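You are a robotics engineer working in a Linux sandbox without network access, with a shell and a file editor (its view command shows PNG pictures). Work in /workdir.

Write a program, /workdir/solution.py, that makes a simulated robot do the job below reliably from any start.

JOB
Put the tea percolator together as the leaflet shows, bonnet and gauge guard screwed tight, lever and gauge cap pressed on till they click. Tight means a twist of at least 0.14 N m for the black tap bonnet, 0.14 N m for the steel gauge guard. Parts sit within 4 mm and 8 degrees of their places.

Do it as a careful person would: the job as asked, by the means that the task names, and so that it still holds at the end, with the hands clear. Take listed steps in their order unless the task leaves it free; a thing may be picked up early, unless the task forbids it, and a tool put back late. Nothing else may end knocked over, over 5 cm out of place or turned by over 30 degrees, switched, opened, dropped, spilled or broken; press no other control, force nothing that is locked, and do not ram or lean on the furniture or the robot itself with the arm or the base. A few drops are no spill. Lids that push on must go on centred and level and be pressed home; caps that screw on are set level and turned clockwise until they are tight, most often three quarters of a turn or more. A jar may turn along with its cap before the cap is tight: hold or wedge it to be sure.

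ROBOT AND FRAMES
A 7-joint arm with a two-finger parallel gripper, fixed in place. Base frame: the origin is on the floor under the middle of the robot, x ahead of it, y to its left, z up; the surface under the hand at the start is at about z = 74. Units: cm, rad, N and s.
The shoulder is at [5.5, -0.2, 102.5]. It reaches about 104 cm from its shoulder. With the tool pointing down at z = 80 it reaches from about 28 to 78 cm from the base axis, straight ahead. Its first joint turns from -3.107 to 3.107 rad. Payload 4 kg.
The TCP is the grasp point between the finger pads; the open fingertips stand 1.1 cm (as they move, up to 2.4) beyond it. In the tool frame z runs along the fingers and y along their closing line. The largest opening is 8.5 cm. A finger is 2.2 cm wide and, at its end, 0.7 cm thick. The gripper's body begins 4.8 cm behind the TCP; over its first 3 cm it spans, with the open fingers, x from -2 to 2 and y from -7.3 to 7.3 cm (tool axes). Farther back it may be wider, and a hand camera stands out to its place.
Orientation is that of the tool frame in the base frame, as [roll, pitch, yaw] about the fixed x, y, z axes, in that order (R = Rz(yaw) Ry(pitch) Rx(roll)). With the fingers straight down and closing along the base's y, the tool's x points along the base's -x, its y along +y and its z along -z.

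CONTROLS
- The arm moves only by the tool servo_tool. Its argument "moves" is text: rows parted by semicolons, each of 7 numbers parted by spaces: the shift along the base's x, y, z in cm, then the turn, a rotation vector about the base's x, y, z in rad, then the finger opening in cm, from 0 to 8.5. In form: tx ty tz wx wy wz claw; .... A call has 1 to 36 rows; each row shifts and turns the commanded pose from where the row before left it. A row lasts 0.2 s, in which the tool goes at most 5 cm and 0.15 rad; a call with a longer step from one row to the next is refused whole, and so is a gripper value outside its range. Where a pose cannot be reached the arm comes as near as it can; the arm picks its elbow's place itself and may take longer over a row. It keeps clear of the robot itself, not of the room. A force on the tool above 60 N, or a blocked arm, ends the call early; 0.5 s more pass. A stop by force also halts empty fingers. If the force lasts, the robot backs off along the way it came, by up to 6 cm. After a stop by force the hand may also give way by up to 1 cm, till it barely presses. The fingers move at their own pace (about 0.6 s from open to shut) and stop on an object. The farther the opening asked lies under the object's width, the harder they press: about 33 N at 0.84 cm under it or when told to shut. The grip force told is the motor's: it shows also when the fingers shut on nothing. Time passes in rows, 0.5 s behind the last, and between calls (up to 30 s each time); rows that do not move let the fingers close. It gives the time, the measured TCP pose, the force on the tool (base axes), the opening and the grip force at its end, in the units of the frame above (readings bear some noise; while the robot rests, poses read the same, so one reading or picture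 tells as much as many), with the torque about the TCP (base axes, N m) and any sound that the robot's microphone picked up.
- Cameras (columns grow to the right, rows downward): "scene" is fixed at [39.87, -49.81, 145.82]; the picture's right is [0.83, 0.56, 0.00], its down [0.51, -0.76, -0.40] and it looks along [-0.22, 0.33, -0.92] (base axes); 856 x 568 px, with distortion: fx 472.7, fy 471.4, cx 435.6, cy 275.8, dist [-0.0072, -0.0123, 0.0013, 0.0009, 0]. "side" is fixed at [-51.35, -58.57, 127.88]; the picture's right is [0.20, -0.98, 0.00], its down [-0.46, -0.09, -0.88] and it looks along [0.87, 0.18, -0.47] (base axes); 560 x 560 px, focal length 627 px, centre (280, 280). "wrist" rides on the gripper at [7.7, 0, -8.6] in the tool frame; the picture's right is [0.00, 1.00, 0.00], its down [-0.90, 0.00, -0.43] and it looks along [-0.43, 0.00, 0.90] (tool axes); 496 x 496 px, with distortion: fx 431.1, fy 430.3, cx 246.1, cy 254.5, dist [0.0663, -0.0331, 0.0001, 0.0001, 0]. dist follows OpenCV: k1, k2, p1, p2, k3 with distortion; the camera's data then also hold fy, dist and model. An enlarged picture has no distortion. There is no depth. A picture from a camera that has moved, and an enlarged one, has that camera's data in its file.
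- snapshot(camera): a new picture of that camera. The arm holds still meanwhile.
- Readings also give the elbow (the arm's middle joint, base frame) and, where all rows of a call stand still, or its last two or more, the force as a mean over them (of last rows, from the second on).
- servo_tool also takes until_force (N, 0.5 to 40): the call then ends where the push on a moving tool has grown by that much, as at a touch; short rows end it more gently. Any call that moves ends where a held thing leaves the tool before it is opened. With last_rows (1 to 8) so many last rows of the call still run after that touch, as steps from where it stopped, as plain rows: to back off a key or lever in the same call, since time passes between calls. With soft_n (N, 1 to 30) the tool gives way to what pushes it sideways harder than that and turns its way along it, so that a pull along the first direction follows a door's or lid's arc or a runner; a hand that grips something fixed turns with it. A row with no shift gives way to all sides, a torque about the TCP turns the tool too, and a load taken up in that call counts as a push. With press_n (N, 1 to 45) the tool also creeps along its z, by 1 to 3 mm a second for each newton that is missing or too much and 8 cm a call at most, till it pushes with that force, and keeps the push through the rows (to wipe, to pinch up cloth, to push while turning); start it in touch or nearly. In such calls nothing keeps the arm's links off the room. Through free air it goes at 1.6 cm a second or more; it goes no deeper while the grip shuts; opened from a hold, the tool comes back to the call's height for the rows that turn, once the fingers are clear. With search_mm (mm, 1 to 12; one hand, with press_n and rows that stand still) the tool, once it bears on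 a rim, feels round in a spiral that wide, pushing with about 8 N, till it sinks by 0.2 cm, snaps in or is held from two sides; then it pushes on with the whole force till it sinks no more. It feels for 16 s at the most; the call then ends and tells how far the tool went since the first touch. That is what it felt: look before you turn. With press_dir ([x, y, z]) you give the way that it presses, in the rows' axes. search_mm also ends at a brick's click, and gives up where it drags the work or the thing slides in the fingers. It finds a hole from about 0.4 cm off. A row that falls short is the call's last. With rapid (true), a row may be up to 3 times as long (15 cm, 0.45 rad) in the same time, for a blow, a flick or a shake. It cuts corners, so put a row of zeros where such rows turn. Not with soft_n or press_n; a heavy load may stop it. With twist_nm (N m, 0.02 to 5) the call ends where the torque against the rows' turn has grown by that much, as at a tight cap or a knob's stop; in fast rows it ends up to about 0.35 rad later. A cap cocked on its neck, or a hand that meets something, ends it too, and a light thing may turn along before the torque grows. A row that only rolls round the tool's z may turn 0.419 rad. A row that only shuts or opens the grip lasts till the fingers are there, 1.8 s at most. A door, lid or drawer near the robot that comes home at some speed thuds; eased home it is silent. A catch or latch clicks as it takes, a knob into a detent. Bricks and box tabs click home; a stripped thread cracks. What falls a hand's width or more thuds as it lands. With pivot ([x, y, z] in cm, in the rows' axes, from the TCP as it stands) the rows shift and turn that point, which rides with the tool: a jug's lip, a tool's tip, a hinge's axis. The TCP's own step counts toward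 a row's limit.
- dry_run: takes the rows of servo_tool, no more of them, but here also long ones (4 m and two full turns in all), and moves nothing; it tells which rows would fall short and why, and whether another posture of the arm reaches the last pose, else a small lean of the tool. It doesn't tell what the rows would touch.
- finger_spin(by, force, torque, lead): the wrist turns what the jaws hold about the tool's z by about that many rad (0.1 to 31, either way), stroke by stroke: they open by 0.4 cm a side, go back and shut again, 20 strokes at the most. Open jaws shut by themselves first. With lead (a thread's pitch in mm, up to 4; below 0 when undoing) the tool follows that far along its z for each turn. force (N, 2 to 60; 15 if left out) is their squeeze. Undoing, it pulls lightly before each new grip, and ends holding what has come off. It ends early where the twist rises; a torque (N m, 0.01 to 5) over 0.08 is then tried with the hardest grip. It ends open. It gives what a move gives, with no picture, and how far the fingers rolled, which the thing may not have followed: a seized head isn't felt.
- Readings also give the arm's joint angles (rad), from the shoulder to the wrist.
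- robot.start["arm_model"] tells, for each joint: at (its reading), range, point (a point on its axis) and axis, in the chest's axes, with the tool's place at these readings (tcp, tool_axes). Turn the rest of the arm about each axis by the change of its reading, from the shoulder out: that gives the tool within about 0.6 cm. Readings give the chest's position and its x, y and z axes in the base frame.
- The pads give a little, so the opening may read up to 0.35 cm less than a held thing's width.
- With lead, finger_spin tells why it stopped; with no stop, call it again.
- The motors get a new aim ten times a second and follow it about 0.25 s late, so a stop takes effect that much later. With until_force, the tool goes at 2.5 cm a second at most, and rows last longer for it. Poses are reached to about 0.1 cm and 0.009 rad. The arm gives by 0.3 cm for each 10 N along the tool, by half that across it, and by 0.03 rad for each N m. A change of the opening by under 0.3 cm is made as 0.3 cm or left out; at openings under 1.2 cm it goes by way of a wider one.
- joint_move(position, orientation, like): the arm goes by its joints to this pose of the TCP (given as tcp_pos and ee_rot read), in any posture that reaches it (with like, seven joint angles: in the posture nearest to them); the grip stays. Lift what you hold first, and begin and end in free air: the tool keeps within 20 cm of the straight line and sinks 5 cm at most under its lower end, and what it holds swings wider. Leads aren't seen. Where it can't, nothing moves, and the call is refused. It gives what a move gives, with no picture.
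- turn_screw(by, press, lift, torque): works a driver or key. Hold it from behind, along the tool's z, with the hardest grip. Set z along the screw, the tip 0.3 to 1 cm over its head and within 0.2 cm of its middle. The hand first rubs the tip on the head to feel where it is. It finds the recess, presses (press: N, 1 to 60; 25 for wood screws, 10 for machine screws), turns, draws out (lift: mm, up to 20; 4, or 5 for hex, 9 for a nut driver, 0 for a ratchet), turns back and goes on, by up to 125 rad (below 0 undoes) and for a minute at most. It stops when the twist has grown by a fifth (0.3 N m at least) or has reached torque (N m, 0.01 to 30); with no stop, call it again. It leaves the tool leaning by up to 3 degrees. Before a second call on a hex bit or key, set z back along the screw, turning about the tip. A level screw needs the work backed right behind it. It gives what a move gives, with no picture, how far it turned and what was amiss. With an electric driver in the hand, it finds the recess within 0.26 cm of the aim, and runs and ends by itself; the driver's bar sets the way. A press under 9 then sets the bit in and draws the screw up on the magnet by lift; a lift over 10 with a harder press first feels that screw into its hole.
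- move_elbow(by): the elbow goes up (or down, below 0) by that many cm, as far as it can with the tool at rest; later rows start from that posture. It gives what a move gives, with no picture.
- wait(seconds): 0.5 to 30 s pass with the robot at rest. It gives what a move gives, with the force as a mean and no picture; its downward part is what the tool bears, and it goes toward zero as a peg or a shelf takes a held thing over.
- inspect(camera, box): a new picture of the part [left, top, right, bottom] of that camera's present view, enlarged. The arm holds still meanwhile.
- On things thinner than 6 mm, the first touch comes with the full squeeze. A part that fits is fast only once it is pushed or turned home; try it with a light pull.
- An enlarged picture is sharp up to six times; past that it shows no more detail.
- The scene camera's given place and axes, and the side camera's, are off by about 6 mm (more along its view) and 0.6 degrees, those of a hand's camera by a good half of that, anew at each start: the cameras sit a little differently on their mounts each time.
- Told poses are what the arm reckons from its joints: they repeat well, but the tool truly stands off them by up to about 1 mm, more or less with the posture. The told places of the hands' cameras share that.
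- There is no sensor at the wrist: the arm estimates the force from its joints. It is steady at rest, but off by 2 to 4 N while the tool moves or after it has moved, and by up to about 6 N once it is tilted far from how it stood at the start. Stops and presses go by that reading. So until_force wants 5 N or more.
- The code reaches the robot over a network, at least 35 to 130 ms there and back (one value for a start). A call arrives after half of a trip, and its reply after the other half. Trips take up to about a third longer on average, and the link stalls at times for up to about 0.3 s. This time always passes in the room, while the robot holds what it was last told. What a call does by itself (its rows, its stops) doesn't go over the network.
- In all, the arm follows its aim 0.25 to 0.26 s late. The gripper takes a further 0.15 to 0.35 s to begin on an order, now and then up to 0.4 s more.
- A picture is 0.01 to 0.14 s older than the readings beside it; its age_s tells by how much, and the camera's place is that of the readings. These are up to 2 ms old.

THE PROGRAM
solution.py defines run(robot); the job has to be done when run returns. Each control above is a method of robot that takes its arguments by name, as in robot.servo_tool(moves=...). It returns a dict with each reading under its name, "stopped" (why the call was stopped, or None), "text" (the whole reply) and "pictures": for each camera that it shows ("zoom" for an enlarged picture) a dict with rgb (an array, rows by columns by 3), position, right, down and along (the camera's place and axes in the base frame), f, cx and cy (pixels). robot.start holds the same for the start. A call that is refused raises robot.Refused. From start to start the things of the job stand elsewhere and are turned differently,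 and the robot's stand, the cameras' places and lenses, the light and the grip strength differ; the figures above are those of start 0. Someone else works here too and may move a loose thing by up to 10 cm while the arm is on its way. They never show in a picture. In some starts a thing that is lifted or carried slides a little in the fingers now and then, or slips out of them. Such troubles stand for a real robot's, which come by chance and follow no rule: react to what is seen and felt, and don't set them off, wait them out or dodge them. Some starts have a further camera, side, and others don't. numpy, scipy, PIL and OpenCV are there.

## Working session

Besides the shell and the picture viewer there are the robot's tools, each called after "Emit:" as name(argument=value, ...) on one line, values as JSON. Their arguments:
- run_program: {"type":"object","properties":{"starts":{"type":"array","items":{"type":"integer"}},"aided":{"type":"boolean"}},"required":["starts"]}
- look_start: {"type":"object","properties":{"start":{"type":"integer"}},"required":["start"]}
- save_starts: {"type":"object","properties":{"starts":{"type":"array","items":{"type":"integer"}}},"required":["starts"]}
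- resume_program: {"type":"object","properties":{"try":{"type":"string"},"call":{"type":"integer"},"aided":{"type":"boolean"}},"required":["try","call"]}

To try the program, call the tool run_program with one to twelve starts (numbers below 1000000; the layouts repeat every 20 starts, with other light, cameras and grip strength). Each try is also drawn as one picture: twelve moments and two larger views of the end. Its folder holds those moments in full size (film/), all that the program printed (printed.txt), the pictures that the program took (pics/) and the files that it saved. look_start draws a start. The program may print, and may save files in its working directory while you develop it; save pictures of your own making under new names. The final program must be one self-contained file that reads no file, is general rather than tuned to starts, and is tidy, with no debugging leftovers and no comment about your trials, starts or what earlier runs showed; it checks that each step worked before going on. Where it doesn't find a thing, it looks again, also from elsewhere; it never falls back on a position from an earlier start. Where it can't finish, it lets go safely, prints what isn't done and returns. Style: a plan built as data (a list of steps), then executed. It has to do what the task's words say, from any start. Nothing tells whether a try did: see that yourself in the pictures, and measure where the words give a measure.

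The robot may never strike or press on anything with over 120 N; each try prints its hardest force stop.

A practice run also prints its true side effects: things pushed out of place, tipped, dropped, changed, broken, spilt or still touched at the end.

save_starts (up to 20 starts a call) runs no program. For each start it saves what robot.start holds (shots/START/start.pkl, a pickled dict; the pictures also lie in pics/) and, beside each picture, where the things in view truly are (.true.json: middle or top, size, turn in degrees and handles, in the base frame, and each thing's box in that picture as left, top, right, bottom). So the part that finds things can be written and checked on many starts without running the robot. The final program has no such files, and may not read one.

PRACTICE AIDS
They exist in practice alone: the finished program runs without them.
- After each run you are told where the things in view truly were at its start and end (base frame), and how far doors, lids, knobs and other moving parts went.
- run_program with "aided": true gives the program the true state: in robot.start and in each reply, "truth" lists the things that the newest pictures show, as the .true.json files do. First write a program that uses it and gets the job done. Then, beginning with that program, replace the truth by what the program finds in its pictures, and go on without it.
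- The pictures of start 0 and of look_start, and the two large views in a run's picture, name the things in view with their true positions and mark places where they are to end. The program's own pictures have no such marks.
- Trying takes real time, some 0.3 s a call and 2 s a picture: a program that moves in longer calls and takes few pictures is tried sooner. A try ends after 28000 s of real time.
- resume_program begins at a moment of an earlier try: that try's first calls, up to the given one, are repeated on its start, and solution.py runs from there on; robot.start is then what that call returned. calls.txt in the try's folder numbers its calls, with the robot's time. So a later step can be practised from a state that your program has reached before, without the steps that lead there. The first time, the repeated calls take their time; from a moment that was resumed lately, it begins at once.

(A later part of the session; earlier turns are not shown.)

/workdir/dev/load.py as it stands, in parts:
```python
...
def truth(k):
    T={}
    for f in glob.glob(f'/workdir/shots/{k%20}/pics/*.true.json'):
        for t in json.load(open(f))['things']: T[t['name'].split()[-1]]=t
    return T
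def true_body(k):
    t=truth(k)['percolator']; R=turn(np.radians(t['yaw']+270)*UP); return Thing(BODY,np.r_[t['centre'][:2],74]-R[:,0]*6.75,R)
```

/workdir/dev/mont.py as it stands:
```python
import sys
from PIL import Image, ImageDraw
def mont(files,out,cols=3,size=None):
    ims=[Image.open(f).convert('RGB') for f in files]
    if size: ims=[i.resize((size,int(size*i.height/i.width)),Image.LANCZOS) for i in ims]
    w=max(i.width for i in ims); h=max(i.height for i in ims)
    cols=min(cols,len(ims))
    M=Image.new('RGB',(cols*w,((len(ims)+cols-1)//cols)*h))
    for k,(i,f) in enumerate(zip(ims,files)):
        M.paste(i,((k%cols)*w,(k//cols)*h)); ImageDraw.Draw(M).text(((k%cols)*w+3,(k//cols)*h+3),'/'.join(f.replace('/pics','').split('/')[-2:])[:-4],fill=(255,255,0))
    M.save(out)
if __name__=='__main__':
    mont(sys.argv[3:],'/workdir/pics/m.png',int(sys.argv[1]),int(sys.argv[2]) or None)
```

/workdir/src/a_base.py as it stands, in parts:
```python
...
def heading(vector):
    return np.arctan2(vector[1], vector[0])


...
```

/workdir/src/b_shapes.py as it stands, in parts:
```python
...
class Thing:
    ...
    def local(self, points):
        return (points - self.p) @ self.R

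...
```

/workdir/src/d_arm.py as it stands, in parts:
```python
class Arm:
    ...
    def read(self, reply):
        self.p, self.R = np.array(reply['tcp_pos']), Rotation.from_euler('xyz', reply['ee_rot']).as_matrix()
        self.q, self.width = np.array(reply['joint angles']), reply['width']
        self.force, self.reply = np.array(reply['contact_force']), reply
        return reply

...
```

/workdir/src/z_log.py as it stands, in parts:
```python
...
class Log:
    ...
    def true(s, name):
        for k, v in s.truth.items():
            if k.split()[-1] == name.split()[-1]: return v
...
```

```bash
cd /workdir; cat src/d_arm.py
```

```text
class Arm:
    """The arm with its gripper and its hand camera."""

    def __init__(self, robot):
        self.robot, self.model = robot, robot.start['arm_model']
        self.read(robot.start)
        self.heard = []
        self.aim_p, self.aim_R, self.opening = self.p, self.R, min(self.width, 8.5)
        self.lens = Shot(robot.start['pictures'].get('wrist') or robot.snapshot(camera='wrist')['pictures']['wrist'])
        self.eye, self.axes = np.array([7.69, 0, -8.72]), self.R.T @ self.lens.axes
        self.base = np.array(robot.start['chest position']) + self.model['point'][0]

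    def read(self, reply):
        self.p, self.R = np.array(reply['tcp_pos']), Rotation.from_euler('xyz', reply['ee_rot']).as_matrix()
        self.q, self.width = np.array(reply['joint angles']), reply['width']
        self.force, self.reply = np.array(reply['contact_force']), reply
        return reply

    def rebase(self):
        self.aim_p, self.aim_R = self.p, self.R

    def send(self, rows, **options):
        for first in range(0, len(rows), 36):
            part = np.round(rows[first:first + 36], 4)
            text = '; '.join(' '.join(f'{value:.4f}' for value in row) for row in part)
            reply = self.read(self.robot.servo_tool(moves=text, **options))
            for row in part:
                self.aim_p, self.aim_R = self.aim_p + row[:3], turn(row[3:6]) @ self.aim_R
            LOG.call('servo', self, options, len(part))  #DEV
            self.heard += [row for row in reply['text'].split('\n') if row.startswith('heard')]
            short = 'out of reach' in reply['text']
            if reply['stopped'] or short or 'press_n' in options:
                self.rebase()
            if reply['stopped'] or short:
                break
        return reply

    def move(self, p=None, R=None, opening=None, step=4., swing=.14, rest=0, **options):
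        """A straight move in rows of `step` cm and `swing` rad at most, then `rest` rows at rest."""
        shift = np.zeros(3) if p is None else p - self.aim_p
        spin = np.zeros(3) if R is None else turn_between(self.aim_R, R)
        self.opening = self.opening if opening is None else float(np.clip(opening, 0, 8.5))
        n = int(max(1, np.ceil(np.linalg.norm(shift) / step), np.ceil(np.linalg.norm(spin) / swing)))
        return self.send([[*shift / n, *spin / n, self.opening]] * n + [[0] * 6 + [self.opening]] * rest, **options)

    def settle(self, p, R, within=.06):
        """Moves until the readings show the pose."""
        for _ in range(4):
            if np.linalg.norm((p - self.p)[:2]) < within and abs(p[2] - self.p[2]) < 3 * within:
                break
            self.move(self.aim_p + p - self.p, R, rest=1)

    def forward(self, q):
        p, R = np.array(self.model['tcp']), np.array(self.model['tool_axes']).T
        for i in reversed(range(7)):
            Q, point = turn(np.array(self.model['axis'][i]) * (q[i] - self.model['at'][i])), self.model['point'][i]
            p, R = point + Q @ (p - point), Q @ R
        return p + self.robot.start['chest position'], R

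    def outward(self, p):
        return heading(p - self.base)

    def posture(self, p, R, bend=.1):
        """Joint angles for the pose with the elbow up, or None if it is out of reach."""
        azimuth = self.outward(p - 31 * R[:, 2])
        liked = np.array([azimuth, .3, 0, 1.7, 0, 1.15, wrap(heading(R[:, 0]) - azimuth)])
        low, high = (np.array(self.model['range']) + (.08, -.08)).T

        def misses(q):
            at, axes = self.forward(q)
            return np.r_[at - p, 30 * turn_between(R, axes), (q - liked) * (.05, .005, .05, .005, .025, .005, .005)]

        best = least_squares(misses, np.clip(liked, low + .01, high - .01), bounds=(low, high), max_nfev=30)
        return best.x if np.linalg.norm(best.fun[:6]) < .05 and best.x[3] > bend else None

    def within_reach(self, p, R):
        """The place itself, or one nearer to the robot at which the elbow is still well bent."""
        inward = np.r_[(self.base - p)[:2], 0]
        for share in np.arange(0, .5, .03):
            if self.posture(p + share * inward, R, .55) is not None:
                return p + share * inward
        return p

    def stretch(self, p, R):
        """The share of the arm's length that the pose takes."""
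        shoulder, elbow, wrist = np.array(self.model['point'])[[1, 3, 5]]
        away = p - np.linalg.norm(wrist - self.model['tcp']) * R[:, 2] - shoulder - self.robot.start['chest position']
        return np.linalg.norm(away) / (np.linalg.norm(elbow - shoulder) + np.linalg.norm(wrist - elbow))

    def winding(self, p, R):
        """How far the hand is turned against the arm."""
        return wrap(heading(np.cross(R[:, 1], -UP)) - self.outward(p))

    def swing(self, p, R):
        """Goes round the base to a pose, never winding the wrist past its half turn."""
        start, level = self.aim_p, (1, 1, 0)
        sweep = wrap(self.outward(p) - self.outward(start))
        spin = sweep + self.winding(p, R) - self.winding(start, self.aim_R)
        tilt, end = turn_between(self.aim_R, turn(-spin * UP) @ R), turn(-sweep * UP) @ (p - self.base)
        way = abs(sweep) * max(np.linalg.norm(end * level), np.linalg.norm((start - self.base) * level))
        n = int(max((way + np.linalg.norm(self.base + end - start)) / 4.5, (abs(spin) + np.linalg.norm(tilt)) / .145)) + 1
        poses = [(self.base + turn(t * sweep * UP) @ ((1 - t) * (start - self.base) + t * end),
                  turn(t * spin * UP) @ turn(t * tilt) @ self.aim_R) for t in np.linspace(0, 1, n + 1)]
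        self.send([[*(b - a), *turn_between(A, B), self.opening] for (a, A), (b, B) in zip(poses, poses[1:])])

    def jump(self, p, R):
        """Goes by the joints into the usual posture. The tool may sink by 5 cm on the way."""
        q, angles = self.posture(p, R), Rotation.from_matrix(R).as_euler('xyz')
        if q is None:
            raise Trouble('a pose is out of reach')
        try:
            self.read(self.robot.joint_move(position=p.tolist(), orientation=angles.tolist(), like=q.tolist()))
        except self.robot.Refused as why:
            raise Trouble(f'the arm cannot get there: {why}')
        self.rebase()
        LOG.call('jump', self, {}, 0)  #DEV

    def at(self, p, R):
        return np.linalg.norm(self.p - p) < .6 and np.linalg.norm(turn_between(self.R, R)) < .05

    def shot(self, picture):
        shot = Shot(picture, self.p + self.R @ self.eye, self.R @ self.axes)
        shot.hand = self.p, self.R, self.width
        LOG.shot(shot, picture)  #DEV
        return shot

    def snapshot(self):
        return self.shot(self.robot.snapshot(camera='wrist')['pictures']['wrist'])

    def zoom(self, points, margin=0.):
        """An enlarged picture round the points, with `margin` cm to spare."""
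        lens, points = self.lens, np.atleast_2d(points)
        lens.eye, lens.axes = self.p + self.R @ self.eye, self.R @ self.axes
        uv, size = lens.pixels(points), np.array(lens.rgb.shape[1::-1])
        half = np.clip(np.ptp(uv, axis=0).max() / 2 + margin * lens.per_cm(points.mean(0)), 42, size.min() / 2)
        middle = np.clip((uv.min(0) + uv.max(0)) / 2, half, size - half)
        box = np.r_[middle - half, middle + half].astype(int).tolist()
        return self.shot(self.robot.inspect(camera='wrist', box=box)['pictures']['zoom'])

    def panorama(self):
        """The whole view at twice the detail, pieced together from four enlarged pictures."""
        size, focal = 2 * self.lens.rgb.shape[0], 2 * self.lens.focal[0]
        eye, axes = self.p + self.R @ self.eye, self.R @ self.axes
        v, u = np.mgrid[:size, :size] - (size - 1) / 2
        points = eye + np.stack([u, v, focal + 0 * u], -1) @ axes.T
        rgb, total = 0, 1e-6
        for left, top in (0, 0), (0, .46), (.46, 0), (.46, .46):
            box = (np.array([left, top, left + .54, top + .54]) * size / 2).astype(int).tolist()
            tile = self.shot(self.robot.inspect(camera='wrist', box=box)['pictures']['zoom'])
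            uv = tile.pixels(points)
            weight = np.clip(np.minimum(uv, np.array(tile.rgb.shape[1::-1]) - 1 - uv).min(-1, keepdims=True), 1e-3, 60)
            rgb, total = rgb + weight * tile.sample(uv), total + weight
        return self.shot(dict(rgb=rgb / total, f=focal, cx=(size - 1) / 2, cy=(size - 1) / 2))

    def overhead(self, eye):
        """The pose in which the camera looks straight down from `eye`."""
        R = tool(self.outward(eye), np.arcsin(self.axes[0, 2]))
        return eye - R @ self.eye, R

    def calibrate(self):
        """Corrects the camera's mount by the finger pads in its pictures."""
        shots = []
        for width, z in (5, .3), (8.5, -.3):
            self.move(opening=width, rest=5)
            shots += [self.zoom(self.p + self.R @ (1.1, side * (width / 2 + .3), z), 2.5) for side in (1, -1)]

        def pose(x, shot):
            p, R, _ = shot.hand
            return p + R @ x[:3], R @ turn(x[3:])

        def edges(_, shot):
            return pad_edges(shot.hand[2])

        guesses = []
        for depth in np.arange(-1.2, 1.21, .15):
            x = np.r_[-depth * self.eye / np.linalg.norm(self.eye), 0, 0, 0]
            (a, good_a), (b, good_b) = (s.best_shift(placed(edges(x, s), *pose(x, s)), 70) for s in shots[:2])
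            x[:3] += self.axes[:, :2] @ (a + b) / 2 / shots[0].per_cm(self.p)
            guesses.append((good_a + good_b - .01 * np.abs(a - b).sum(), x))
        x, spread = max(guesses, key=lambda guess: guess[0])[1], (.5, .5, .5, .006, .006, .006)
        x, _ = fit(shots[:2], edges, pose, x, spread, (12, 8, 5))
        x, share = fit(shots, edges, pose, x, spread, (6, 3, 2))
        LOG.say('calib', x, share, max(g[0] for g in guesses))  #DEV
        LOG.draw(shots, [placed(edges(x, s), *pose(x, s)) for s in shots], 'calib')  #DEV
        if share > .3:
            self.eye, self.axes = turn(-x[3:]) @ (self.eye - x[:3]), turn(-x[3:]) @ self.axes
        return share > .3
```

```bash
cd /workdir; cat src/f_job.py
```

```text
@dataclass
class Step:
    """One step of the leaflet. Heights are those of the part's foot over the table."""
    part: str
    site: float             # where along the pipe it goes
    guide: str              # the part that it goes into or onto; none for the body itself
    mouth: float            # the height at which it meets its place
    seat: float             # the height at which it is home
    grip: float             # how far over its foot the fingertips are
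    width: float            # its width there
    squeeze: float          # how much narrower than that the fingers are told to shut
    finish: str = 'set'
    push: float = 0.


PLAN = [
    Step('drip pan', TAP, '', 1.2, .8, .85, 5.6, .9),
    Step('valve cup', TAP, '', 12.2, 10.2, 2.2, 1.94, .5),
    Step('plunger', TAP, 'valve cup', 13.2, 11, 3.2, .8, .5),
    Step('bonnet', TAP, 'plunger', 14.4, 11.2, .6, 4, .9, 'screw'),
    Step('lever', TAP, 'plunger', 16.6, 14, 3.2, .98, .9, 'click', 24),
    Step('seal', GAUGE, '', 11.85, 11.2, .85, 1.2, .4),
    Step('guard', GAUGE, '', 12.8, 10.8, 8, 2.06, .9, 'screw'),
    Step('tube', GAUGE, 'guard', 19.8, 12.8, 7.3, 1.2, .4),
    Step('cap', GAUGE, 'guard', 21.4, 18.9, .3, 2.8, .9, 'click', 16),
    Step('stem', POT, '', 8.9, 8, 10.8, 1, .9),
    Step('basket', POT, 'stem', 20.8, 15.5, 2, 1.8, .9),
    Step('cover', POT, 'basket', 20.8, 18.9, .9, 2.16, .9),
    Step('lid', POT, '', 22.5, 21.7, 3, 3.15, .9, 'set', 8),
]
RINGS = {TAP: (1.19, 1.595, 12.2), GAUGE: (.775, 1., 11.85), POT: (2.89, 3.3, 8.9)}
TABLE, TRAY = 74., .4
THREAD, PITCH, STROKE = .6, .2, 5.4


class Job:
    def __init__(self, robot):
        self.robot, self.arm = robot, Arm(robot)
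        self.body, self.sites = None, {}
        self.loose, self.fitted = {}, {}
        self.held = None

    # Getting about

    def things(self, but=None):
        return [thing for name, thing in {**self.loose, **self.fitted}.items() if name != but] + [self.body]

    def obstacles(self, near, but=None):
        points = np.vstack([thing.skin() for thing in self.things(but)])
        return points[np.linalg.norm((points - near)[:, :2], axis=1) < 18]

    def cruise(self):
        """The TCP's height at which the hand and what it holds pass over everything."""
        top = max([TABLE + RIM] + [thing.p[2] + thing.shape.height for thing in self.fitted.values()])
        return top + 3.5 + max(2.4, self.held.p[2] if self.held else 0)

    def travel(self, p, R, opening=None):
        arm, height = self.arm, self.cruise()
        if arm.p[2] < height - .5:
            arm.move(arm.within_reach(np.r_[arm.p[:2], height], arm.R))
        arm.opening = arm.opening if opening is None else opening
        over = arm.within_reach(np.r_[p[:2], max(p[2], height)], R)
        arm.swing(over, R)
        if not arm.at(over, R):
            LOG.say('JUMP', over, arm.p, arm.q)  #DEV
            arm.move(arm.within_reach(np.r_[arm.p[:2], height + 8], arm.R))
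            arm.jump(arm.within_reach(np.r_[p[:2], height + 8], R), R)
        if np.linalg.norm(arm.p - p) > .3:
            arm.move(p, R)
        LOG.say('arrived', arm.q, arm.reply['elbow'])  #DEV
        if not arm.at(p, R):
            raise Trouble('the arm does not get there')

    def look_down(self, point, height):
        p, R = self.arm.overhead(np.r_[point[:2], TABLE + height])
        self.travel(self.arm.within_reach(p, R), R, 8.5)

    # Finding the body

    def find_body(self):
        scene = Shot(self.robot.snapshot(camera='scene')['pictures']['scene'])
        rim = circle(7.6, RIM - .1, 240)
        guesses = [p for p, _, _ in Area([scene], (40, 0), 60, .2).candidates(rim, TABLE, 1)]
        guesses += [turn(azimuth * UP) @ (50, 0, 0) for azimuth in (0, -.7, .7, -1.4, 1.4)]
        for guess in guesses:
            for _ in range(2):
                self.look_down(guess * (1 - 7 / np.hypot(*guess[:2])), 46)
                shot = self.arm.snapshot()
                (p, _, score), = Area([shot], shot.eye, 22, .08).candidates(rim, TABLE, 1)
                moved, guess = np.linalg.norm((p - guess)[:2]), p
                if moved < 4 or score < .5:
                    break
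            poses = [Thing(BODY, p, turn(yaw * UP)) for yaw in np.radians(np.arange(0, 360, 1.5))]
            shares = [shot.match(placed(BODY.edges, body.p, body.R), 2)[2].mean() for body in poses]
            body, share = find_near([shot], poses[np.argmax(shares)], .2, spin=.03)
            LOG.say('body', score, max(shares), np.sort(shares)[-12], share, body.p, np.degrees(heading(body.R[:, 0])))  #DEV
            LOG.draw([shot], [placed(seen_edges(body, shot), body.p, body.R)], 'body')  #DEV
            if score > .5 and share > .4:
                self.body = body
                self.sites = {site: body.p + site * body.R[:, 0] for site in RINGS}
                return
        raise Trouble('the body is not found')

    def measure_site(self, site):
        """Finds a socket, or the well, from close by."""
        arm, (inner, outer, height) = self.arm, RINGS[site]
        ring = self.sites[site] + height * UP
        found = []
        for side in (1, -1):
            if site == POT:
                R = tool(arm.outward(ring) + side * np.pi / 2, np.arcsin(arm.axes[0, 2]))
                self.travel(ring + 33 * UP - R @ arm.eye, R, 8.5)
            else:
                self.travel(ring + 9 * UP, tool(heading(self.body.R[:, 0]) + side * np.pi / 2), 8.5 if site == TAP else 4)
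            shot = arm.zoom(ring, outer + .8)
            middle, score = find_ring([shot], ring, inner, outer, .6)
            found.append(middle)
            LOG.say('site', site, middle, middle - ring, score)  #DEV
            LOG.draw([shot], [placed(np.vstack([circle(inner, 0), circle(outer, 0)]), middle)], 'site')  #DEV
        bias = (found[1] - found[0]) / 2 @ arm.R
        t = LOG.true('percolator')  #DEV
        LOG.say('bias', site, bias, 'mean', np.mean(found, 0), 'true', t['centre'], t['yaw'])  #DEV
        if site == TAP:
            arm.eye = arm.eye - bias
        self.sites[site] = np.mean(found, 0) - height * UP

    def best_azimuth(self, p, opening, offsets, but=None):
        """The hand's turn at p, among the offsets from the pipe's heading, with most room and an easy wrist."""
        points, pipe = self.obstacles(p, but), heading(self.body.R[:, 0])
        return tool(max((pipe + offset for offset in offsets), key=lambda azimuth: min(room(points, p, tool(azimuth), opening), 1.2)
                        - .2 * abs(wrap(azimuth - self.arm.outward(p)))))

    # Finding the parts

    def survey(self, centre):
        side = self.body.R[:, 0]
        shots = []
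        for offset in (5, -5):
            self.look_down(centre + offset * side, 41)
            shots.append(self.arm.panorama())
        for step in PLAN:
            t = LOG.true(step.part)
            if t and step.part not in self.fitted and t['n'] > LOG.n - 12:
                self.loose[step.part] = Thing(SHAPES[step.part], np.r_[t['centre'][:2], t['foot_top_z'][0]], turn(np.radians(t['yaw'] + 90) * UP))

    # Taking a part

    def grips(self, step):
        """The ways to hold a part: the tool's place and turn in the part's frame."""
        tip = fingertip(step.width)
        if step.part == 'drip pan':
            ways = [(tool(-end * np.pi / 2, -lean), np.array([0, end * out, step.grip + tip * np.cos(lean) + 1.1 * np.sin(lean)]), end, lean)
                    for end in (1, -1) for out in (3.6, 4., 4.4) for lean in np.radians([10, 14, 18, 24, 30])]
            return [(p + (0, end * tip * np.sin(lean), 0), R) for R, p, end, lean in ways]
        turns = (90, 270) if step.part == 'lever' else range(0, 360, 15)
        ways = [(tool(azimuth, lean), lean) for azimuth in np.radians(turns) for lean in np.radians([0, 10, -10, 17, -17, 24, -24, 32, -32])]
        return [((step.grip + .7 * abs(np.sin(lean))) * UP - R @ (.4 * np.sign(lean), 0, tip), R) for R, lean in ways]

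    def merit(self, thing, grip, opening, points, wanted=1.2):
        p, R = thing.p + thing.R @ grip[0], thing.R @ grip[1]
        wrist = abs(self.arm.winding(p, R))
        if self.arm.stretch(p + 7 * UP, R) > .98:
            return -20.
        space = min(room(points, p + rise * UP, R, opening) for rise in (0, 4, 8)) if len(points) else wanted
        return min(space, wanted) - .05 * wrist - 3 * (wrist > 2.6)

    def goals(self, step, thing):
        """The poses in which the part may end: any turn for a round one, the nearer for lever and pan."""
        p, R = self.sites[step.site] + step.seat * UP, self.body.R
        if step.part in ('drip pan', 'lever'):
            return [Thing(thing.shape, p, R if R[:, 0] @ thing.R[:, 0] > 0 else turn(np.pi * UP) @ R)]
        return [Thing(thing.shape, p, turn(np.radians(yaw) * UP) @ thing.R) for yaw in range(0, 360, 15)]

    def choose(self, step):
        """The grip and the goal that leave the hand most room at both ends."""
        thing, opening = self.loose[step.part], min(step.width + 1.6, 8.5)
        here, there = self.obstacles(thing.p, step.part), self.obstacles(self.sites[step.site], step.part)
        grips, goals, known, options = self.grips(step), self.goals(step, thing), {}, []
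        for grip in grips:
            taking = self.merit(thing, grip, opening, here)
            if taking < -10:
                continue
            for goal in goals:
                key = tuple(np.round(np.r_[goal.R @ grip[0], (goal.R @ grip[1]).ravel()], 2))
                if key not in known:
                    known[key] = self.merit(goal, grip, step.width + .8, there if step.part != 'drip pan' else there[:0], .8)
                    if step.part == 'drip pan':
                        known[key] = min(known[key], room(there[there[:, 2] > TABLE + 3], goal.p + goal.R @ grip[0], goal.R @ grip[1], opening) - .3)
                roll = np.linalg.norm(turn_between(thing.R, goal.R))
                options.append((taking + known[key] - .03 * roll - (step.part != 'drip pan') * 1.2 * np.arccos(min(-grip[1][2, 2], 1)), taking, known[key], grip, goal))
        best = max(options, key=lambda option: option[0])
        LOG.say('choose', step.part, best[1], best[2], best[3][0], np.degrees(heading((thing.R @ best[3][1])[:, 0])), np.degrees(heading((best[4].R @ best[3][1])[:, 0])), np.degrees(np.arccos(min(1, -best[3][1][2, 2]))))  #DEV
        return best[3:]

    def examine(self, name, thing, span, earlier=(), rise=.01):
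        """Takes a close picture of a thing and fits its pose."""
        shots = [*earlier, self.arm.zoom(thing.skin(), span + .3)]
        spin = .05 if name in ('drip pan', 'lever') else 1e-4
        found, share = find_near(shots[::-1], thing, span, self.things(name), rise, spin)
        LOG.say('examine', name, found.p, found.p - thing.p, np.degrees(heading(found.R[:, 0])), share, 'true', LOG.true(name) and [LOG.true(name)[k] for k in ('centre', 'yaw', 'tilt')])  #DEV
        LOG.draw(shots[-1:], [placed(seen_edges(found, shots[-1], self.things(name)), found.p, found.R)], name)  #DEV
        return found, share, shots

    def take(self, step):
        arm, name = self.arm, step.part
        grip, goal = self.choose(step)
        thing = self.loose[name]
        R, back = thing.R @ grip[1], thing.shape.height - grip[0][2] + 7
        self.travel(thing.p + thing.R @ grip[0] + back * UP, R, min(step.width + 1.6, 8.5))
        thing, share, shots = self.examine(name, thing, .7)
        t = LOG.true(name)  #DEV
        if np.linalg.norm(thing.p[:2] - t['centre'][:2]) > .4: raise Trouble('not where it was')  #DEV
        arm.move(thing.p + thing.R @ grip[0], thing.R @ grip[1], step=2.5, rest=1)
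        self.examine(name, thing, .3, shots, .3)
        t = LOG.true(name)  #DEV
        if np.linalg.norm(thing.p[:2] - t['centre'][:2]) > .4: raise Trouble('not where it was')  #DEV
        arm.move(opening=step.width - step.squeeze, rest=4)
        p = (thing.p - arm.p) @ arm.R * (1, 0, 1)
        self.held = Thing(thing.shape, p, arm.R.T @ thing.R)
        del self.loose[name]
        LOG.held = name  #DEV
        self.in_hand(name)
        arm.move(arm.aim_p + 3 * UP, step=1.5)
        return goal

    def in_hand(self, name):
        arm = self.arm
        held = Thing(self.held.shape, arm.p + arm.R @ self.held.p, arm.R @ self.held.R)
        shot = arm.zoom(held.skin(), 1.)

        def pose(x, _=None):
            return held.p + arm.R @ x[:3], turn(arm.R[:, 1] * x[3]) @ held.R

        x, share = fit([shot], lambda x, _: seen_edges(Thing(held.shape, *pose(x)), shot), pose, np.zeros(4), (.2, .03, .2, .02), (14, 8, 4, 2))
        t = LOG.true(name)  #DEV
        LOG.say('in hand', name, x, share, 'true offset', t and (t['centre'] - held.middle) @ arm.R, t and t['tilt'], 'w', arm.width)  #DEV
        LOG.draw([shot], [placed(seen_edges(Thing(held.shape, *pose(x)), shot), *pose(x))], 'held')  #DEV
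        if t and (np.linalg.norm(t['centre'] - held.middle) > .3 or t['tilt'] > 2):  #DEV
            print('SLID', name, np.round((t['centre'] - held.middle) @ arm.R, 2), t['tilt'], '#', LOG.n); LOG.say('SLID', name, t); self.robot.snapshot(camera='scene'); arm.snapshot(); LOG.say(LOG.true(name))  #DEV
            R = Rotation.from_euler('z', 0).as_matrix()  #DEV
            if np.linalg.norm(t['centre'] - held.middle) > 3 or t['n'] < LOG.n - 2: raise Trouble('lost')  #DEV
            self.held.p = self.held.p + (t['centre'] - held.middle) @ arm.R  #DEV

    # Fitting a part

    def pose_for(self, p, R):
        """The tool's pose that puts the held part's foot at p, turned by R."""
        R = R @ self.held.R.T
        return p - R @ self.held.p, R

    def foot(self):
        return self.arm.p + self.arm.R @ self.held.p

    def insert(self, step, goal):
        arm, site = self.arm, self.sites[step.site]
        guide = np.r_[self.fitted[step.guide].p[:2], site[2]] if step.guide else site
        LOG.say('guide', guide - site)  #DEV
        t = LOG.true('percolator')
        if np.linalg.norm(self.body.p[:2] + 6.75 * self.body.R[:2, 0] - t['centre'][:2]) > 1: print('POT MOVED', t); raise SystemExit
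        entry = guide + (step.mouth + .4) * UP
        if step.part == 'drip pan':
            p, R = self.pose_for(entry, goal.R)
            aside = np.r_[(p - entry)[:2], 0]
            aside *= 9 / np.linalg.norm(aside)
            self.travel(p + aside + 6 * UP, R)
            self.in_hand(step.part)
            arm.move(self.pose_for(entry + aside, goal.R)[0], step=2)
            arm.move(*self.pose_for(entry, goal.R), step=1., until_force=8)
        else:
            self.travel(*self.pose_for(entry + 3 * UP, goal.R))
            self.in_hand(step.part)
            arm.move(*self.pose_for(entry, goal.R), step=1.5, rest=1)
        arm.settle(*self.pose_for(entry, goal.R))
        stop = step.seat + THREAD * (step.finish == 'screw')
        end = (site if step.finish == 'screw' else guide) + (stop - (.1 if step.part in ('valve cup', 'seal') else .5)) * UP
        arm.heard.clear()
        arm.move(arm.aim_p + end - entry, step=.3, until_force=6)
        LOG.say('touch', step.part, self.foot() - site, stop)  #DEV
        if self.foot()[2] - site[2] > stop + .3:
            arm.move(rest=20, press_n=10, search_mm=4, press_dir=[0, 0, -1])
            self.relax()
            LOG.say('SEARCHED', step.part, self.foot() - site, stop)  #DEV
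            arm.move(arm.aim_p + (end - self.foot()) * UP, step=.3, until_force=6)
            LOG.say('touch', step.part, self.foot() - site, stop)  #DEV
        if step.finish == 'screw':
            self.screw(step)
        elif step.push:
            arm.move(rest=8, press_n=step.push, press_dir=[0, 0, -1])
            LOG.say('pressed', step.part, self.foot() - site, arm.heard)  #DEV
            self.relax()

    def relax(self):
        """Takes back the push that the arm still exerts."""
        self.arm.aim_p = self.arm.p - .03 * max(self.arm.force[2] - 1.5, 0) * UP
        self.arm.move(self.arm.p)

    def roll(self, angle, swing, drop=0., **options):
        """Turns the hand clockwise about the vertical while it sinks by `drop`; tells how far it got."""
        arm, before, n = self.arm, heading(self.arm.R[:, 0]), int(np.ceil(abs(angle) / swing))
        reply = arm.send([[0, 0, -drop / n, 0, 0, -angle / n, arm.opening]] * n, **options)
        return angle / 2 + wrap(before - heading(arm.R[:, 0]) - angle / 2), bool(reply['stopped'])

    def regrip(self, step, height, azimuth):
        """Lets go of a part on its thread and grips it again, upright, with the fingertips at `height`."""
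        arm, site = self.arm, self.sites[step.site]
        p = site + (height + fingertip(step.width)) * UP
        arm.move(opening=step.width + .9, rest=3)
        if arm.R[2, 2] > -.998:
            arm.move(p + .3 * UP, tool(heading(arm.R[:, 0])))
        angle = arm.winding(p, arm.R) - wrap(azimuth - arm.outward(p))
        if abs(angle) > .02:
            self.roll(angle, .41)
        arm.move(p, tool(azimuth), step=2)
        arm.settle(p, tool(azimuth))
        arm.move(opening=0, rest=3)

    def screw(self, step):
        arm, site = self.arm, self.sites[step.site]
        full, turned, twists = THREAD / PITCH * 2 * np.pi, 0., []
        low = step.seat + step.grip

        def height(angle):
            return low + THREAD * max(1 - angle / full, 0)

        left = arm.winding(arm.p, arm.R) + STROKE / 2 if arm.R[2, 2] < -.998 else 0
        while True:
            if left < .3:
                self.regrip(step, height(turned), arm.outward(site) + STROKE / 2)
                left = STROKE
            free = turned < full - 1.2
            angle = min(left, full - .9 - turned) if free else .3
            got, stopped = self.roll(angle, .3 if free else .05, height(turned) - height(turned + angle), twist_nm=.35)
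            turned, left = turned + got, left - got
            twists.append(.3 if stopped else arm.reply['moment'][2])
            LOG.say('stroke', got, stopped, turned / 2 / np.pi, arm.p[2] - site[2] - low - fingertip(step.width), arm.reply['moment'][2], arm.reply['gripper_force'])  #DEV
            if turned > full + 1 or (turned > full - .5 and min(twists[-3:]) >= .3) or len(twists) > 40:
                break
        if step.part == 'guard':
            facing = heading(-self.body.R[:, 0])
            self.regrip(step, low, facing + .45)
            for _ in range(2):
                self.regrip(step, step.seat + 2.2, facing + .45)
                arm.move(rest=8, press_n=26)
                for _ in range(4):
                    got, stopped = self.roll(.2, .05, twist_nm=.4, press_n=26)
                    LOG.say('hard', got, stopped, arm.reply['moment'], arm.force, arm.p - site, arm.width)  #DEV
                self.relax()

    def release(self, step, goal):
        arm = self.arm
        arm.move(opening=step.width + 1., rest=3)
        self.held = None
        thing = self.fitted[step.part] = Thing(goal.shape, self.sites[step.site] + step.seat * UP, goal.R)
        if step.part == 'drip pan':
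            arm.move(arm.aim_p + 1.5 * UP)
            arm.move(arm.aim_p + np.r_[(arm.p - thing.p)[:2] * 1.8, 2])
        else:
            arm.move(np.r_[arm.aim_p[:2], thing.p[2] + thing.shape.height + 6])
            if step.site == GAUGE and abs(arm.R[:, 0] @ self.body.R[:, 1]) < .9:
                p = thing.p + (thing.shape.height + 9) * UP
                self.travel(p, self.best_azimuth(p, arm.opening, (np.pi / 2, -np.pi / 2)))
        self.fitted[step.part], share, _ = self.examine(step.part, thing, .5)
        LOG.held = None  #DEV

    def run(self):
        self.arm.calibrate()
        self.find_body()
        for side in (-1, 1):
            self.survey(self.body.p + self.body.R @ (4.3, 28 * side, 0))
        self.measure_site(TAP)
        for step in PLAN:
            if not step.guide and step.part != 'drip pan' and step.part in ('seal', 'stem'):
                self.measure_site(step.site)
            for attempt in range(3):
                LOG.say('STEP', step.part, attempt, 'real', time.time() - LOG.t0)  #DEV
                last = self.loose[step.part].p
                try:
                    goal = self.take(step)
                    self.insert(step, goal)
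                    self.release(step, goal)
                    break
                except Trouble as why:
                    print(step.part, why); LOG.say('TROUBLE', why)
                    self.held = None; LOG.held = None
                    self.arm.move(opening=step.width + 1.6, rest=3); self.arm.move(self.arm.p + 4 * UP)
                    self.survey(last)
                    self.robot.snapshot(camera='scene')
                    t = LOG.true(step.part); print(t['centre'], t['tilt'])
                    if t['tilt'] > 5 or step.part not in self.loose: return
        self.travel(self.arm.p + 8 * UP, self.arm.R)


def run(robot):
    robot = LOG.wrap(robot)  #DEV
    try: Job(robot).run()
    except SystemExit: pass
    print('real', round(time.time() - LOG.t0))  #DEV
```

```bash
cd /workdir; ls runs | tail -30; ls runs/024_start5 | head -60; cat dev/load.py; cat shots/0/pics/000_scene.true.json | head -c 2500
```

```text
005_start1
005_start17
005_start3
006_start1
007_start1
008_start1
009_start1
010_start1
011_start1
012_start1
013_start1
014_start0
015_start2
015_start3
015_start4
015_start5
016_start5
017_start5
018_start5
019_start2
020_start2
021_start2
022_start2
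023_start2
024_start4
024_start5
024_start6
024_start7
024_start8
024_start9
calls.txt
film
film.png
log.txt
o006_calib.jpg
o009_body.jpg
o032_site.jpg
o036_site.jpg
o040_drip_pan.jpg
o042_drip_pan.jpg
o044_held.jpg
o049_held.jpg
o058_drip_pan.jpg
o062_valve_cup.jpg
o064_valve_cup.jpg
o066_held.jpg
o071_held.jpg
o077_valve_cup.jpg
o081_plunger.jpg
o083_plunger.jpg
o085_held.jpg
o090_held.jpg
o095_plunger.jpg
o099_bonnet.jpg
o101_bonnet.jpg
o103_held.jpg
o108_held.jpg
o146_bonnet.jpg
o150_lever.jpg
o152_lever.jpg
o154_held.jpg
o159_held.jpg
o171_lever.jpg
o175_site.jpg
o179_site.jpg
o183_seal.jpg
o185_seal.jpg
o187_held.jpg
o192_held.jpg
o202_seal.jpg
o206_guard.jpg
o208_guard.jpg
o210_held.jpg
o215_held.jpg
o286_guard.jpg
o289_tube.jpg
o291_tube.jpg
o293_held.jpg
o298_held.jpg
o306_tube.jpg
o309_cap.jpg
o311_cap.jpg
o313_held.jpg
o318_held.jpg
o327_cap.jpg
o329_site.jpg
o331_site.jpg
o336_stem.jpg
o338_stem.jpg
o340_held.jpg
import os, json, glob, sys
for f in ('a_base','z_log','b_shapes','c_vision','c2_search','d_arm'):
    exec(open(f'/workdir/src/{f}.py').read())
LOG.quiet=True
def show(ims, cols=4, name='m'):
    h = max(i.shape[0] for i in ims); w = max(i.shape[1] for i in ims); cols=min(cols,len(ims))
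    M = np.zeros((h * ((len(ims) + cols - 1) // cols), w * cols, 3), np.uint8)
    for k, i in enumerate(ims): M[k // cols * h:k // cols * h + i.shape[0], k % cols * w:k % cols * w + i.shape[1]] = i
    cv2.imwrite(f'/workdir/pics/{name}.png', M[..., ::-1])
def draw(shot, E, scale=1, gamma=.7, rad=7):
    im = (255 * (np.clip(shot.rgb,0,255) / 255) ** gamma).astype(np.uint8); im = cv2.resize(im, None, fx=scale, fy=scale, interpolation=cv2.INTER_CUBIC)
    if len(E):
      for u in (shot.pixels(E[:, :3]) + .5) * scale - .5:
        if np.abs(u).max() < 5000: cv2.circle(im, tuple(np.round(u * 8).astype(int)), rad, (0, 255, 0), -1, cv2.LINE_AA, 3)
    return im
def truth(k):
    T={}
    for f in glob.glob(f'/workdir/shots/{k%20}/pics/*.true.json'):
        for t in json.load(open(f))['things']: T[t['name'].split()[-1]]=t
    return T
def true_body(k):
    t=truth(k)['percolator']; R=turn(np.radians(t['yaw']+270)*UP); return Thing(BODY,np.r_[t['centre'][:2],74]-R[:,0]*6.75,R)
{"time_s": 0.0, "things": [{"name": "tea percolator", "centre": [30.8, -31.8, 85.2], "size": [21.9, 29.3, 22.5], "yaw": -135.0, "tilt": 0, "foot_top_z": [74.0, 96.5], "box": [369, 231, 558, 437]}, {"name": "white valve cup", "centre": [28.6, -55.0, 75.9], "size": [1.9, 1.9, 3.0], "yaw": -134.0, "tilt": 0, "foot_top_z": [74.4, 77.4], "box": [330, 454, 348, 470]}, {"name": "brass plunger", "centre": [9.9, -38.5, 77.2], "size": [1.2, 1.2, 5.6], "yaw": -134.0, "tilt": 0, "foot_top_z": [74.4, 80.0], "box": [303, 284, 316, 300]}, {"name": "orange gauge seal", "centre": [14.4, -69.5, 75.2], "size": [1.2, 1.2, 1.6], "yaw": -134.0, "tilt": 0, "foot_top_z": [74.4, 76.0], "box": [184, 488, 198, 498]}, {"name": "clear gauge tube", "centre": [5.7, -42.8, 78.7], "size": [1.2, 1.2, 8.6], "yaw": -134.0, "tilt": 0, "foot_top_z":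 [74.4, 83.0], "box": [253, 283, 277, 307]}, {"name": "steel riser stem", "centre": [-1.7, -51.0, 80.8], "size": [4.8, 4.8, 12.8], "yaw": -134.0, "tilt": 0, "foot_top_z": [74.4, 87.2], "box": [160, 290, 221, 337]}, {"name": "steel tea basket", "centre": [66.9, -15.4, 76.4], "size": [9.1, 9.1, 4.0], "yaw": -135.0, "tilt": 0, "foot_top_z": [74.4, 78.4], "box": [679, 346, 755, 413]}, {"name": "steel basket cover", "centre": [57.0, -25.3, 75.7], "size": [9.4, 9.4, 2.6], "yaw": -135.0, "tilt": 0, "foot_top_z": [74.4, 77.0], "box": [588, 367, 654, 433]}, {"name": "percolator lid", "centre": [49.6, -8.0, 76.8], "size": [15.6, 15.6, 4.9], "yaw": -135.0, "tilt": 0, "foot_top_z": [74.4, 79.3], "box": [577, 238, 676, 328]}, {"name": "grey drip pan", "centre": [17.9, -51.0, 75.4], "size": [11.0, 5.6, 2.0], "yaw": -134.0, "tilt": 0, "foot_top_z": [74.4, 76.4], "box": [259, 366, 340, 421]}, {"name": "black tap bonnet", "centre": [23.1, -60.1, 75.8], "size": [4.0, 4.0, 2.8], "yaw": -134.0, "tilt": 0, "foot_top_z": [74.4, 77.2], "box": [267, 455, 302, 487]}, {"name": "red tap lever", "centre": [18.7, -64.9, 77.5], "size": [2.5, 2.3, 6.2], "yaw": -134.0, "tilt": 0, "foot_top_z": [74.4, 80.6], "box": [213, 473, 249, 493]}, {"name": "steel gauge guard", "centre": [7.0, -53.0, 78.9], "size": [3.0, 3.0, 9.0], "yaw": -134.0, "tilt": 0, "foot_top_z": [74.4, 83.4], "box": [204, 342, 248, 375]}, {"name": "blue gauge cap", "centre": [2.4, -57.9, 75.9], "size": [2.8, 2.8, 3.1], "yaw": -134.0, "tilt": 0, "foot_top_z": [74.4, 77.5], "box": [175, 362, 201, 383]}, {"name": "teal parts tray", "centre": [12.7, -53.6, 75.1], "size": [29.0, 35.0, 2.2], "yaw": -134.0, "tilt": 0, "foot
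```

View /workdir/start0/pics/000_scene.png

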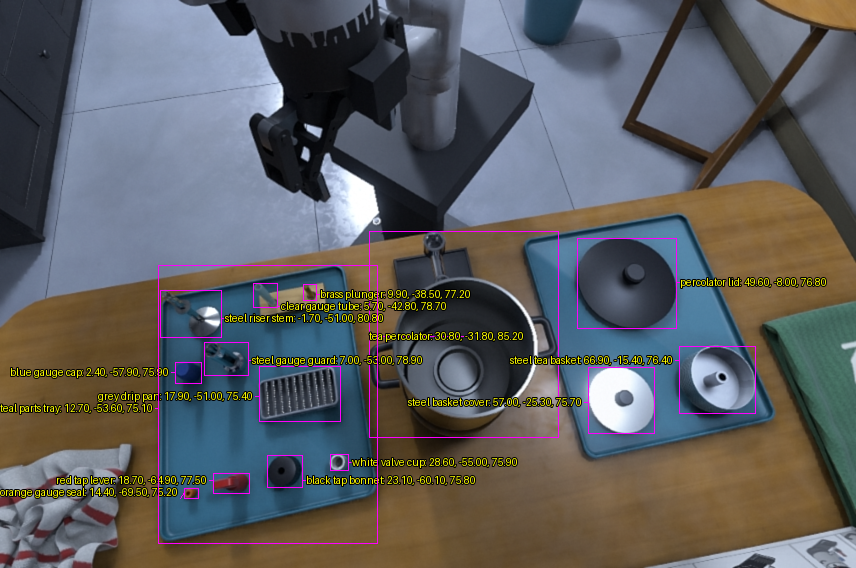

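```bash
cd /workdir; cat > dev/v1.py <<'E'
exec(open('/workdir/dev/load.py').read())
for k in range(20):
    T=truth(k); B=true_body(k)
    s=f'{k:2d} {B.p[:2].round(0)} {np.degrees(heading(B.R[:,0])):.0f} '
    for n,t in T.items():
        if n in('percolator',): continue
        l=B.local(np.array(t['centre']))
        s+=f"{n[:4]}({l[0]:.0f},{l[1]:.0f})"+(f"y{(t['yaw']-T['percolator']['yaw']):.0f}" if n in('pan','lever') else '')+' '
    print(s)
names=set()
for f in glob.glob('/workdir/shots/*/pics/*.true.json'):
    for t in json.load(open(f))['things']: names.add(t['name'])
print(sorted(names))
E
python3 dev/v1.py; ls runs/024_start5/pano* runs/024_start5/pics | head -20
```

```text
 0 [ 36. -37.] 135 cup(-8,18) plun(17,20) seal(-8,38) tube(17,26) stem(16,37) bask(-7,-37) cove(-7,-23) lid(10,-30) pan(2,23)y1 bonn(-8,25) leve(-8,32)y1 guar(9,32) cap(8,39) tray(4,28) 
 1 [46.  9.] 180 cup(-8,18) plun(17,19) seal(-8,38) tube(17,25) stem(16,36) bask(-6,-35) cove(-6,-21) lid(11,-28) pan(2,22)y0 bonn(-8,26) leve(-8,32)y0 guar(9,32) cap(9,38) tray(4,-28) 
 2 [ 44. -45.] 138 cup(-6,18) plun(19,18) seal(-5,39) tube(19,24) stem(20,35) bask(-8,-39) cove(-7,-24) lid(11,-32) pan(5,22)y-3 bonn(-5,26) leve(-5,32)y-3 guar(12,31) cap(12,38) tray(7,28) 
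 3 [ 35. -44.] 135 cup(-8,18) plun(17,19) seal(-8,38) tube(17,25) stem(16,36) bask(-8,-37) cove(-8,-19) lid(11,-28) pan(2,22)y0 bonn(-8,25) leve(-8,32)y0 guar(9,31) cap(9,38) tray(4,-28) 
 4 [ 39. -47.] 137 cup(-8,19) plun(17,19) seal(-7,39) tube(18,25) stem(18,36) bask(-6,-40) cove(-8,-24) lid(10,-30) pan(3,23)y-2 bonn(-7,26) leve(-7,33)y-2 guar(10,32) cap(10,38) 
 5 [46. -1.] 180 cup(-9,18) plun(16,19) seal(-8,38) tube(16,25) stem(16,36) bask(-7,-35) lid(11,-28) pan(2,22)y0 bonn(-8,25) leve(-8,32)y0 guar(8,31) cap(8,38) tray(4,28) 
 6 [46. -1.] 180 cup(-8,18) plun(17,19) seal(-8,38) tube(17,25) stem(16,36) bask(-7,-34) cove(-8,-22) lid(11,-27) pan(2,22)y0 bonn(-8,26) leve(-8,32)y0 guar(9,32) cap(9,38) tray(4,-27) leaf(-39,-32) 
 7 [ 34. -43.] 132 cup(-7,17) plun(18,20) seal(-7,37) tube(18,26) stem(17,37) bask(-2,-37) cove(-3,-23) lid(15,-29) pan(4,22)y3 bonn(-7,25) leve(-7,31)y3 guar(10,32) cap(9,38) tray(8,-29) 
 8 [ 32. -40.] 135 cup(-8,17) plun(17,19) seal(-8,38) tube(17,24) stem(16,35) bask(-4,-36) cove(-6,-21) lid(11,-28) pan(2,22)y0 bonn(-8,25) leve(-8,31)y0 guar(9,31) cap(9,38) tray(4,-28) 
 9 [ 35. -37.] 135 cup(-8,18) plun(17,20) seal(-9,38) tube(16,26) stem(15,37) bask(-6,-40) cove(-7,-23) lid(10,-31) pan(2,23)y3 bonn(-8,25) leve(-9,32)y3 guar(8,32) cap(8,39) tray(4,28) 
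10 [ 43. -30.] 135 cup(-8,18) plun(17,19) seal(-9,38) tube(16,25) stem(16,36) bask(-3,-35) cove(-7,-21) lid(11,-29) pan(2,23)y1 bonn(-8,25) leve(-8,32)y1 guar(8,32) cap(8,38) tray(4,28) 
11 [ 39. -33.] 135 cup(-8,18) plun(17,19) seal(-8,38) tube(17,25) stem(16,36) bask(-4,-37) cove(-7,-24) lid(11,-28) pan(2,22)y0 bonn(-8,26) leve(-8,32)y0 guar(9,32) cap(9,38) tray(4,-28) 
12 [47. -1.] 178 cup(-8,18) plun(17,20) seal(-8,38) tube(17,26) stem(16,37) bask(-4,-39) cove(-6,-25) lid(12,-29) pan(2,23)y2 bonn(-8,25) leve(-8,32)y2 guar(9,32) cap(8,39) tray(5,-30) 
13 [ 41. -42.] 138 cup(-5,19) plun(20,19) seal(-4,39) tube(20,25) stem(20,36) bask(-4,-37) cove(-5,-19) lid(12,-28) pan(6,23)y-3 bonn(-4,26) leve(-4,33)y-3 guar(13,32) cap(13,38) tray(5,-28) 
14 [49. -1.] -179 cup(-5,19) plun(20,19) seal(-4,39) tube(20,25) stem(20,36) bask(-4,-35) cove(-5,-20) lid(14,-28) pan(6,23)y-1 bonn(-4,26) leve(-4,32)y-1 guar(13,32) cap(13,38) 
15 [ 35. -37.] 135 cup(-9,19) plun(17,19) seal(-8,39) tube(17,25) stem(17,36) bask(-4,-38) cove(-7,-22) lid(11,-28) pan(2,23)y-2 bonn(-8,26) leve(-8,33)y-2 guar(9,32) cap(9,39) tray(4,-29) 
16 [ 43. -38.] 134 cup(-7,17) plun(18,19) seal(-7,38) tube(18,25) stem(17,36) bask(-5,-37) cove(-4,-23) lid(13,-31) pan(3,22)y1 bonn(-7,25) leve(-7,31)y1 guar(10,31) cap(10,38) tray(5,27) 
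17 [46. -6.] 180 cup(-8,18) plun(17,19) seal(-8,38) tube(17,25) stem(16,36) bask(-4,-40) cove(-8,-24) lid(11,-29) pan(2,22)y0 bonn(-8,26) leve(-8,32)y0 guar(9,32) cap(9,38) tray(4,-30) 
18 [ 46. -11.] 180 cup(-8,17) plun(17,19) seal(-9,38) tube(17,25) stem(16,36) bask(-7,-37) cove(-7,-23) lid(11,-31) pan(2,22)y2 bonn(-8,25) leve(-8,31)y2 guar(8,31) cap(8,38) tray(4,-31) leaf(-40,-33) 
19 [48.  9.] 180 cup(-6,18) plun(19,19) seal(-6,38) tube(19,25) stem(18,36) bask(-3,-37) cove(-5,-23) lid(13,-29) pan(4,23)y0 bonn(-6,26) leve(-6,32)y0 guar(11,32) cap(11,38) tray(6,28) 
['black tap bonnet', 'blue gauge cap', 'brass plunger', 'clear gauge tube', 'grey drip pan', 'leaflet', 'orange gauge seal', 'percolator lid', 'red tap lever', 'steel basket cover', 'steel gauge guard', 'steel riser stem', 'steel tea basket', 'tea percolator', 'teal parts tray', 'white valve cup']
runs/024_start5/pano014.jpg
runs/024_start5/pano019.jpg
runs/024_start5/pano024.jpg
runs/024_start5/pano029.jpg

runs/024_start5/pics:
000_scene.json
000_scene.png
000_side.json
000_side.png
000_wrist.json
000_wrist.png
002_zoom.json
002_zoom.png
003_zoom.json
003_zoom.png
005_zoom.json
005_zoom.png
006_zoom.json
006_zoom.png
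```

```bash
cd /workdir; python3 dev/mont.py 4 480 runs/024_start5/pano*.jpg runs/024_start6/pano*.jpg runs/024_start8/pano*.jpg
```

```text
(no output)
```

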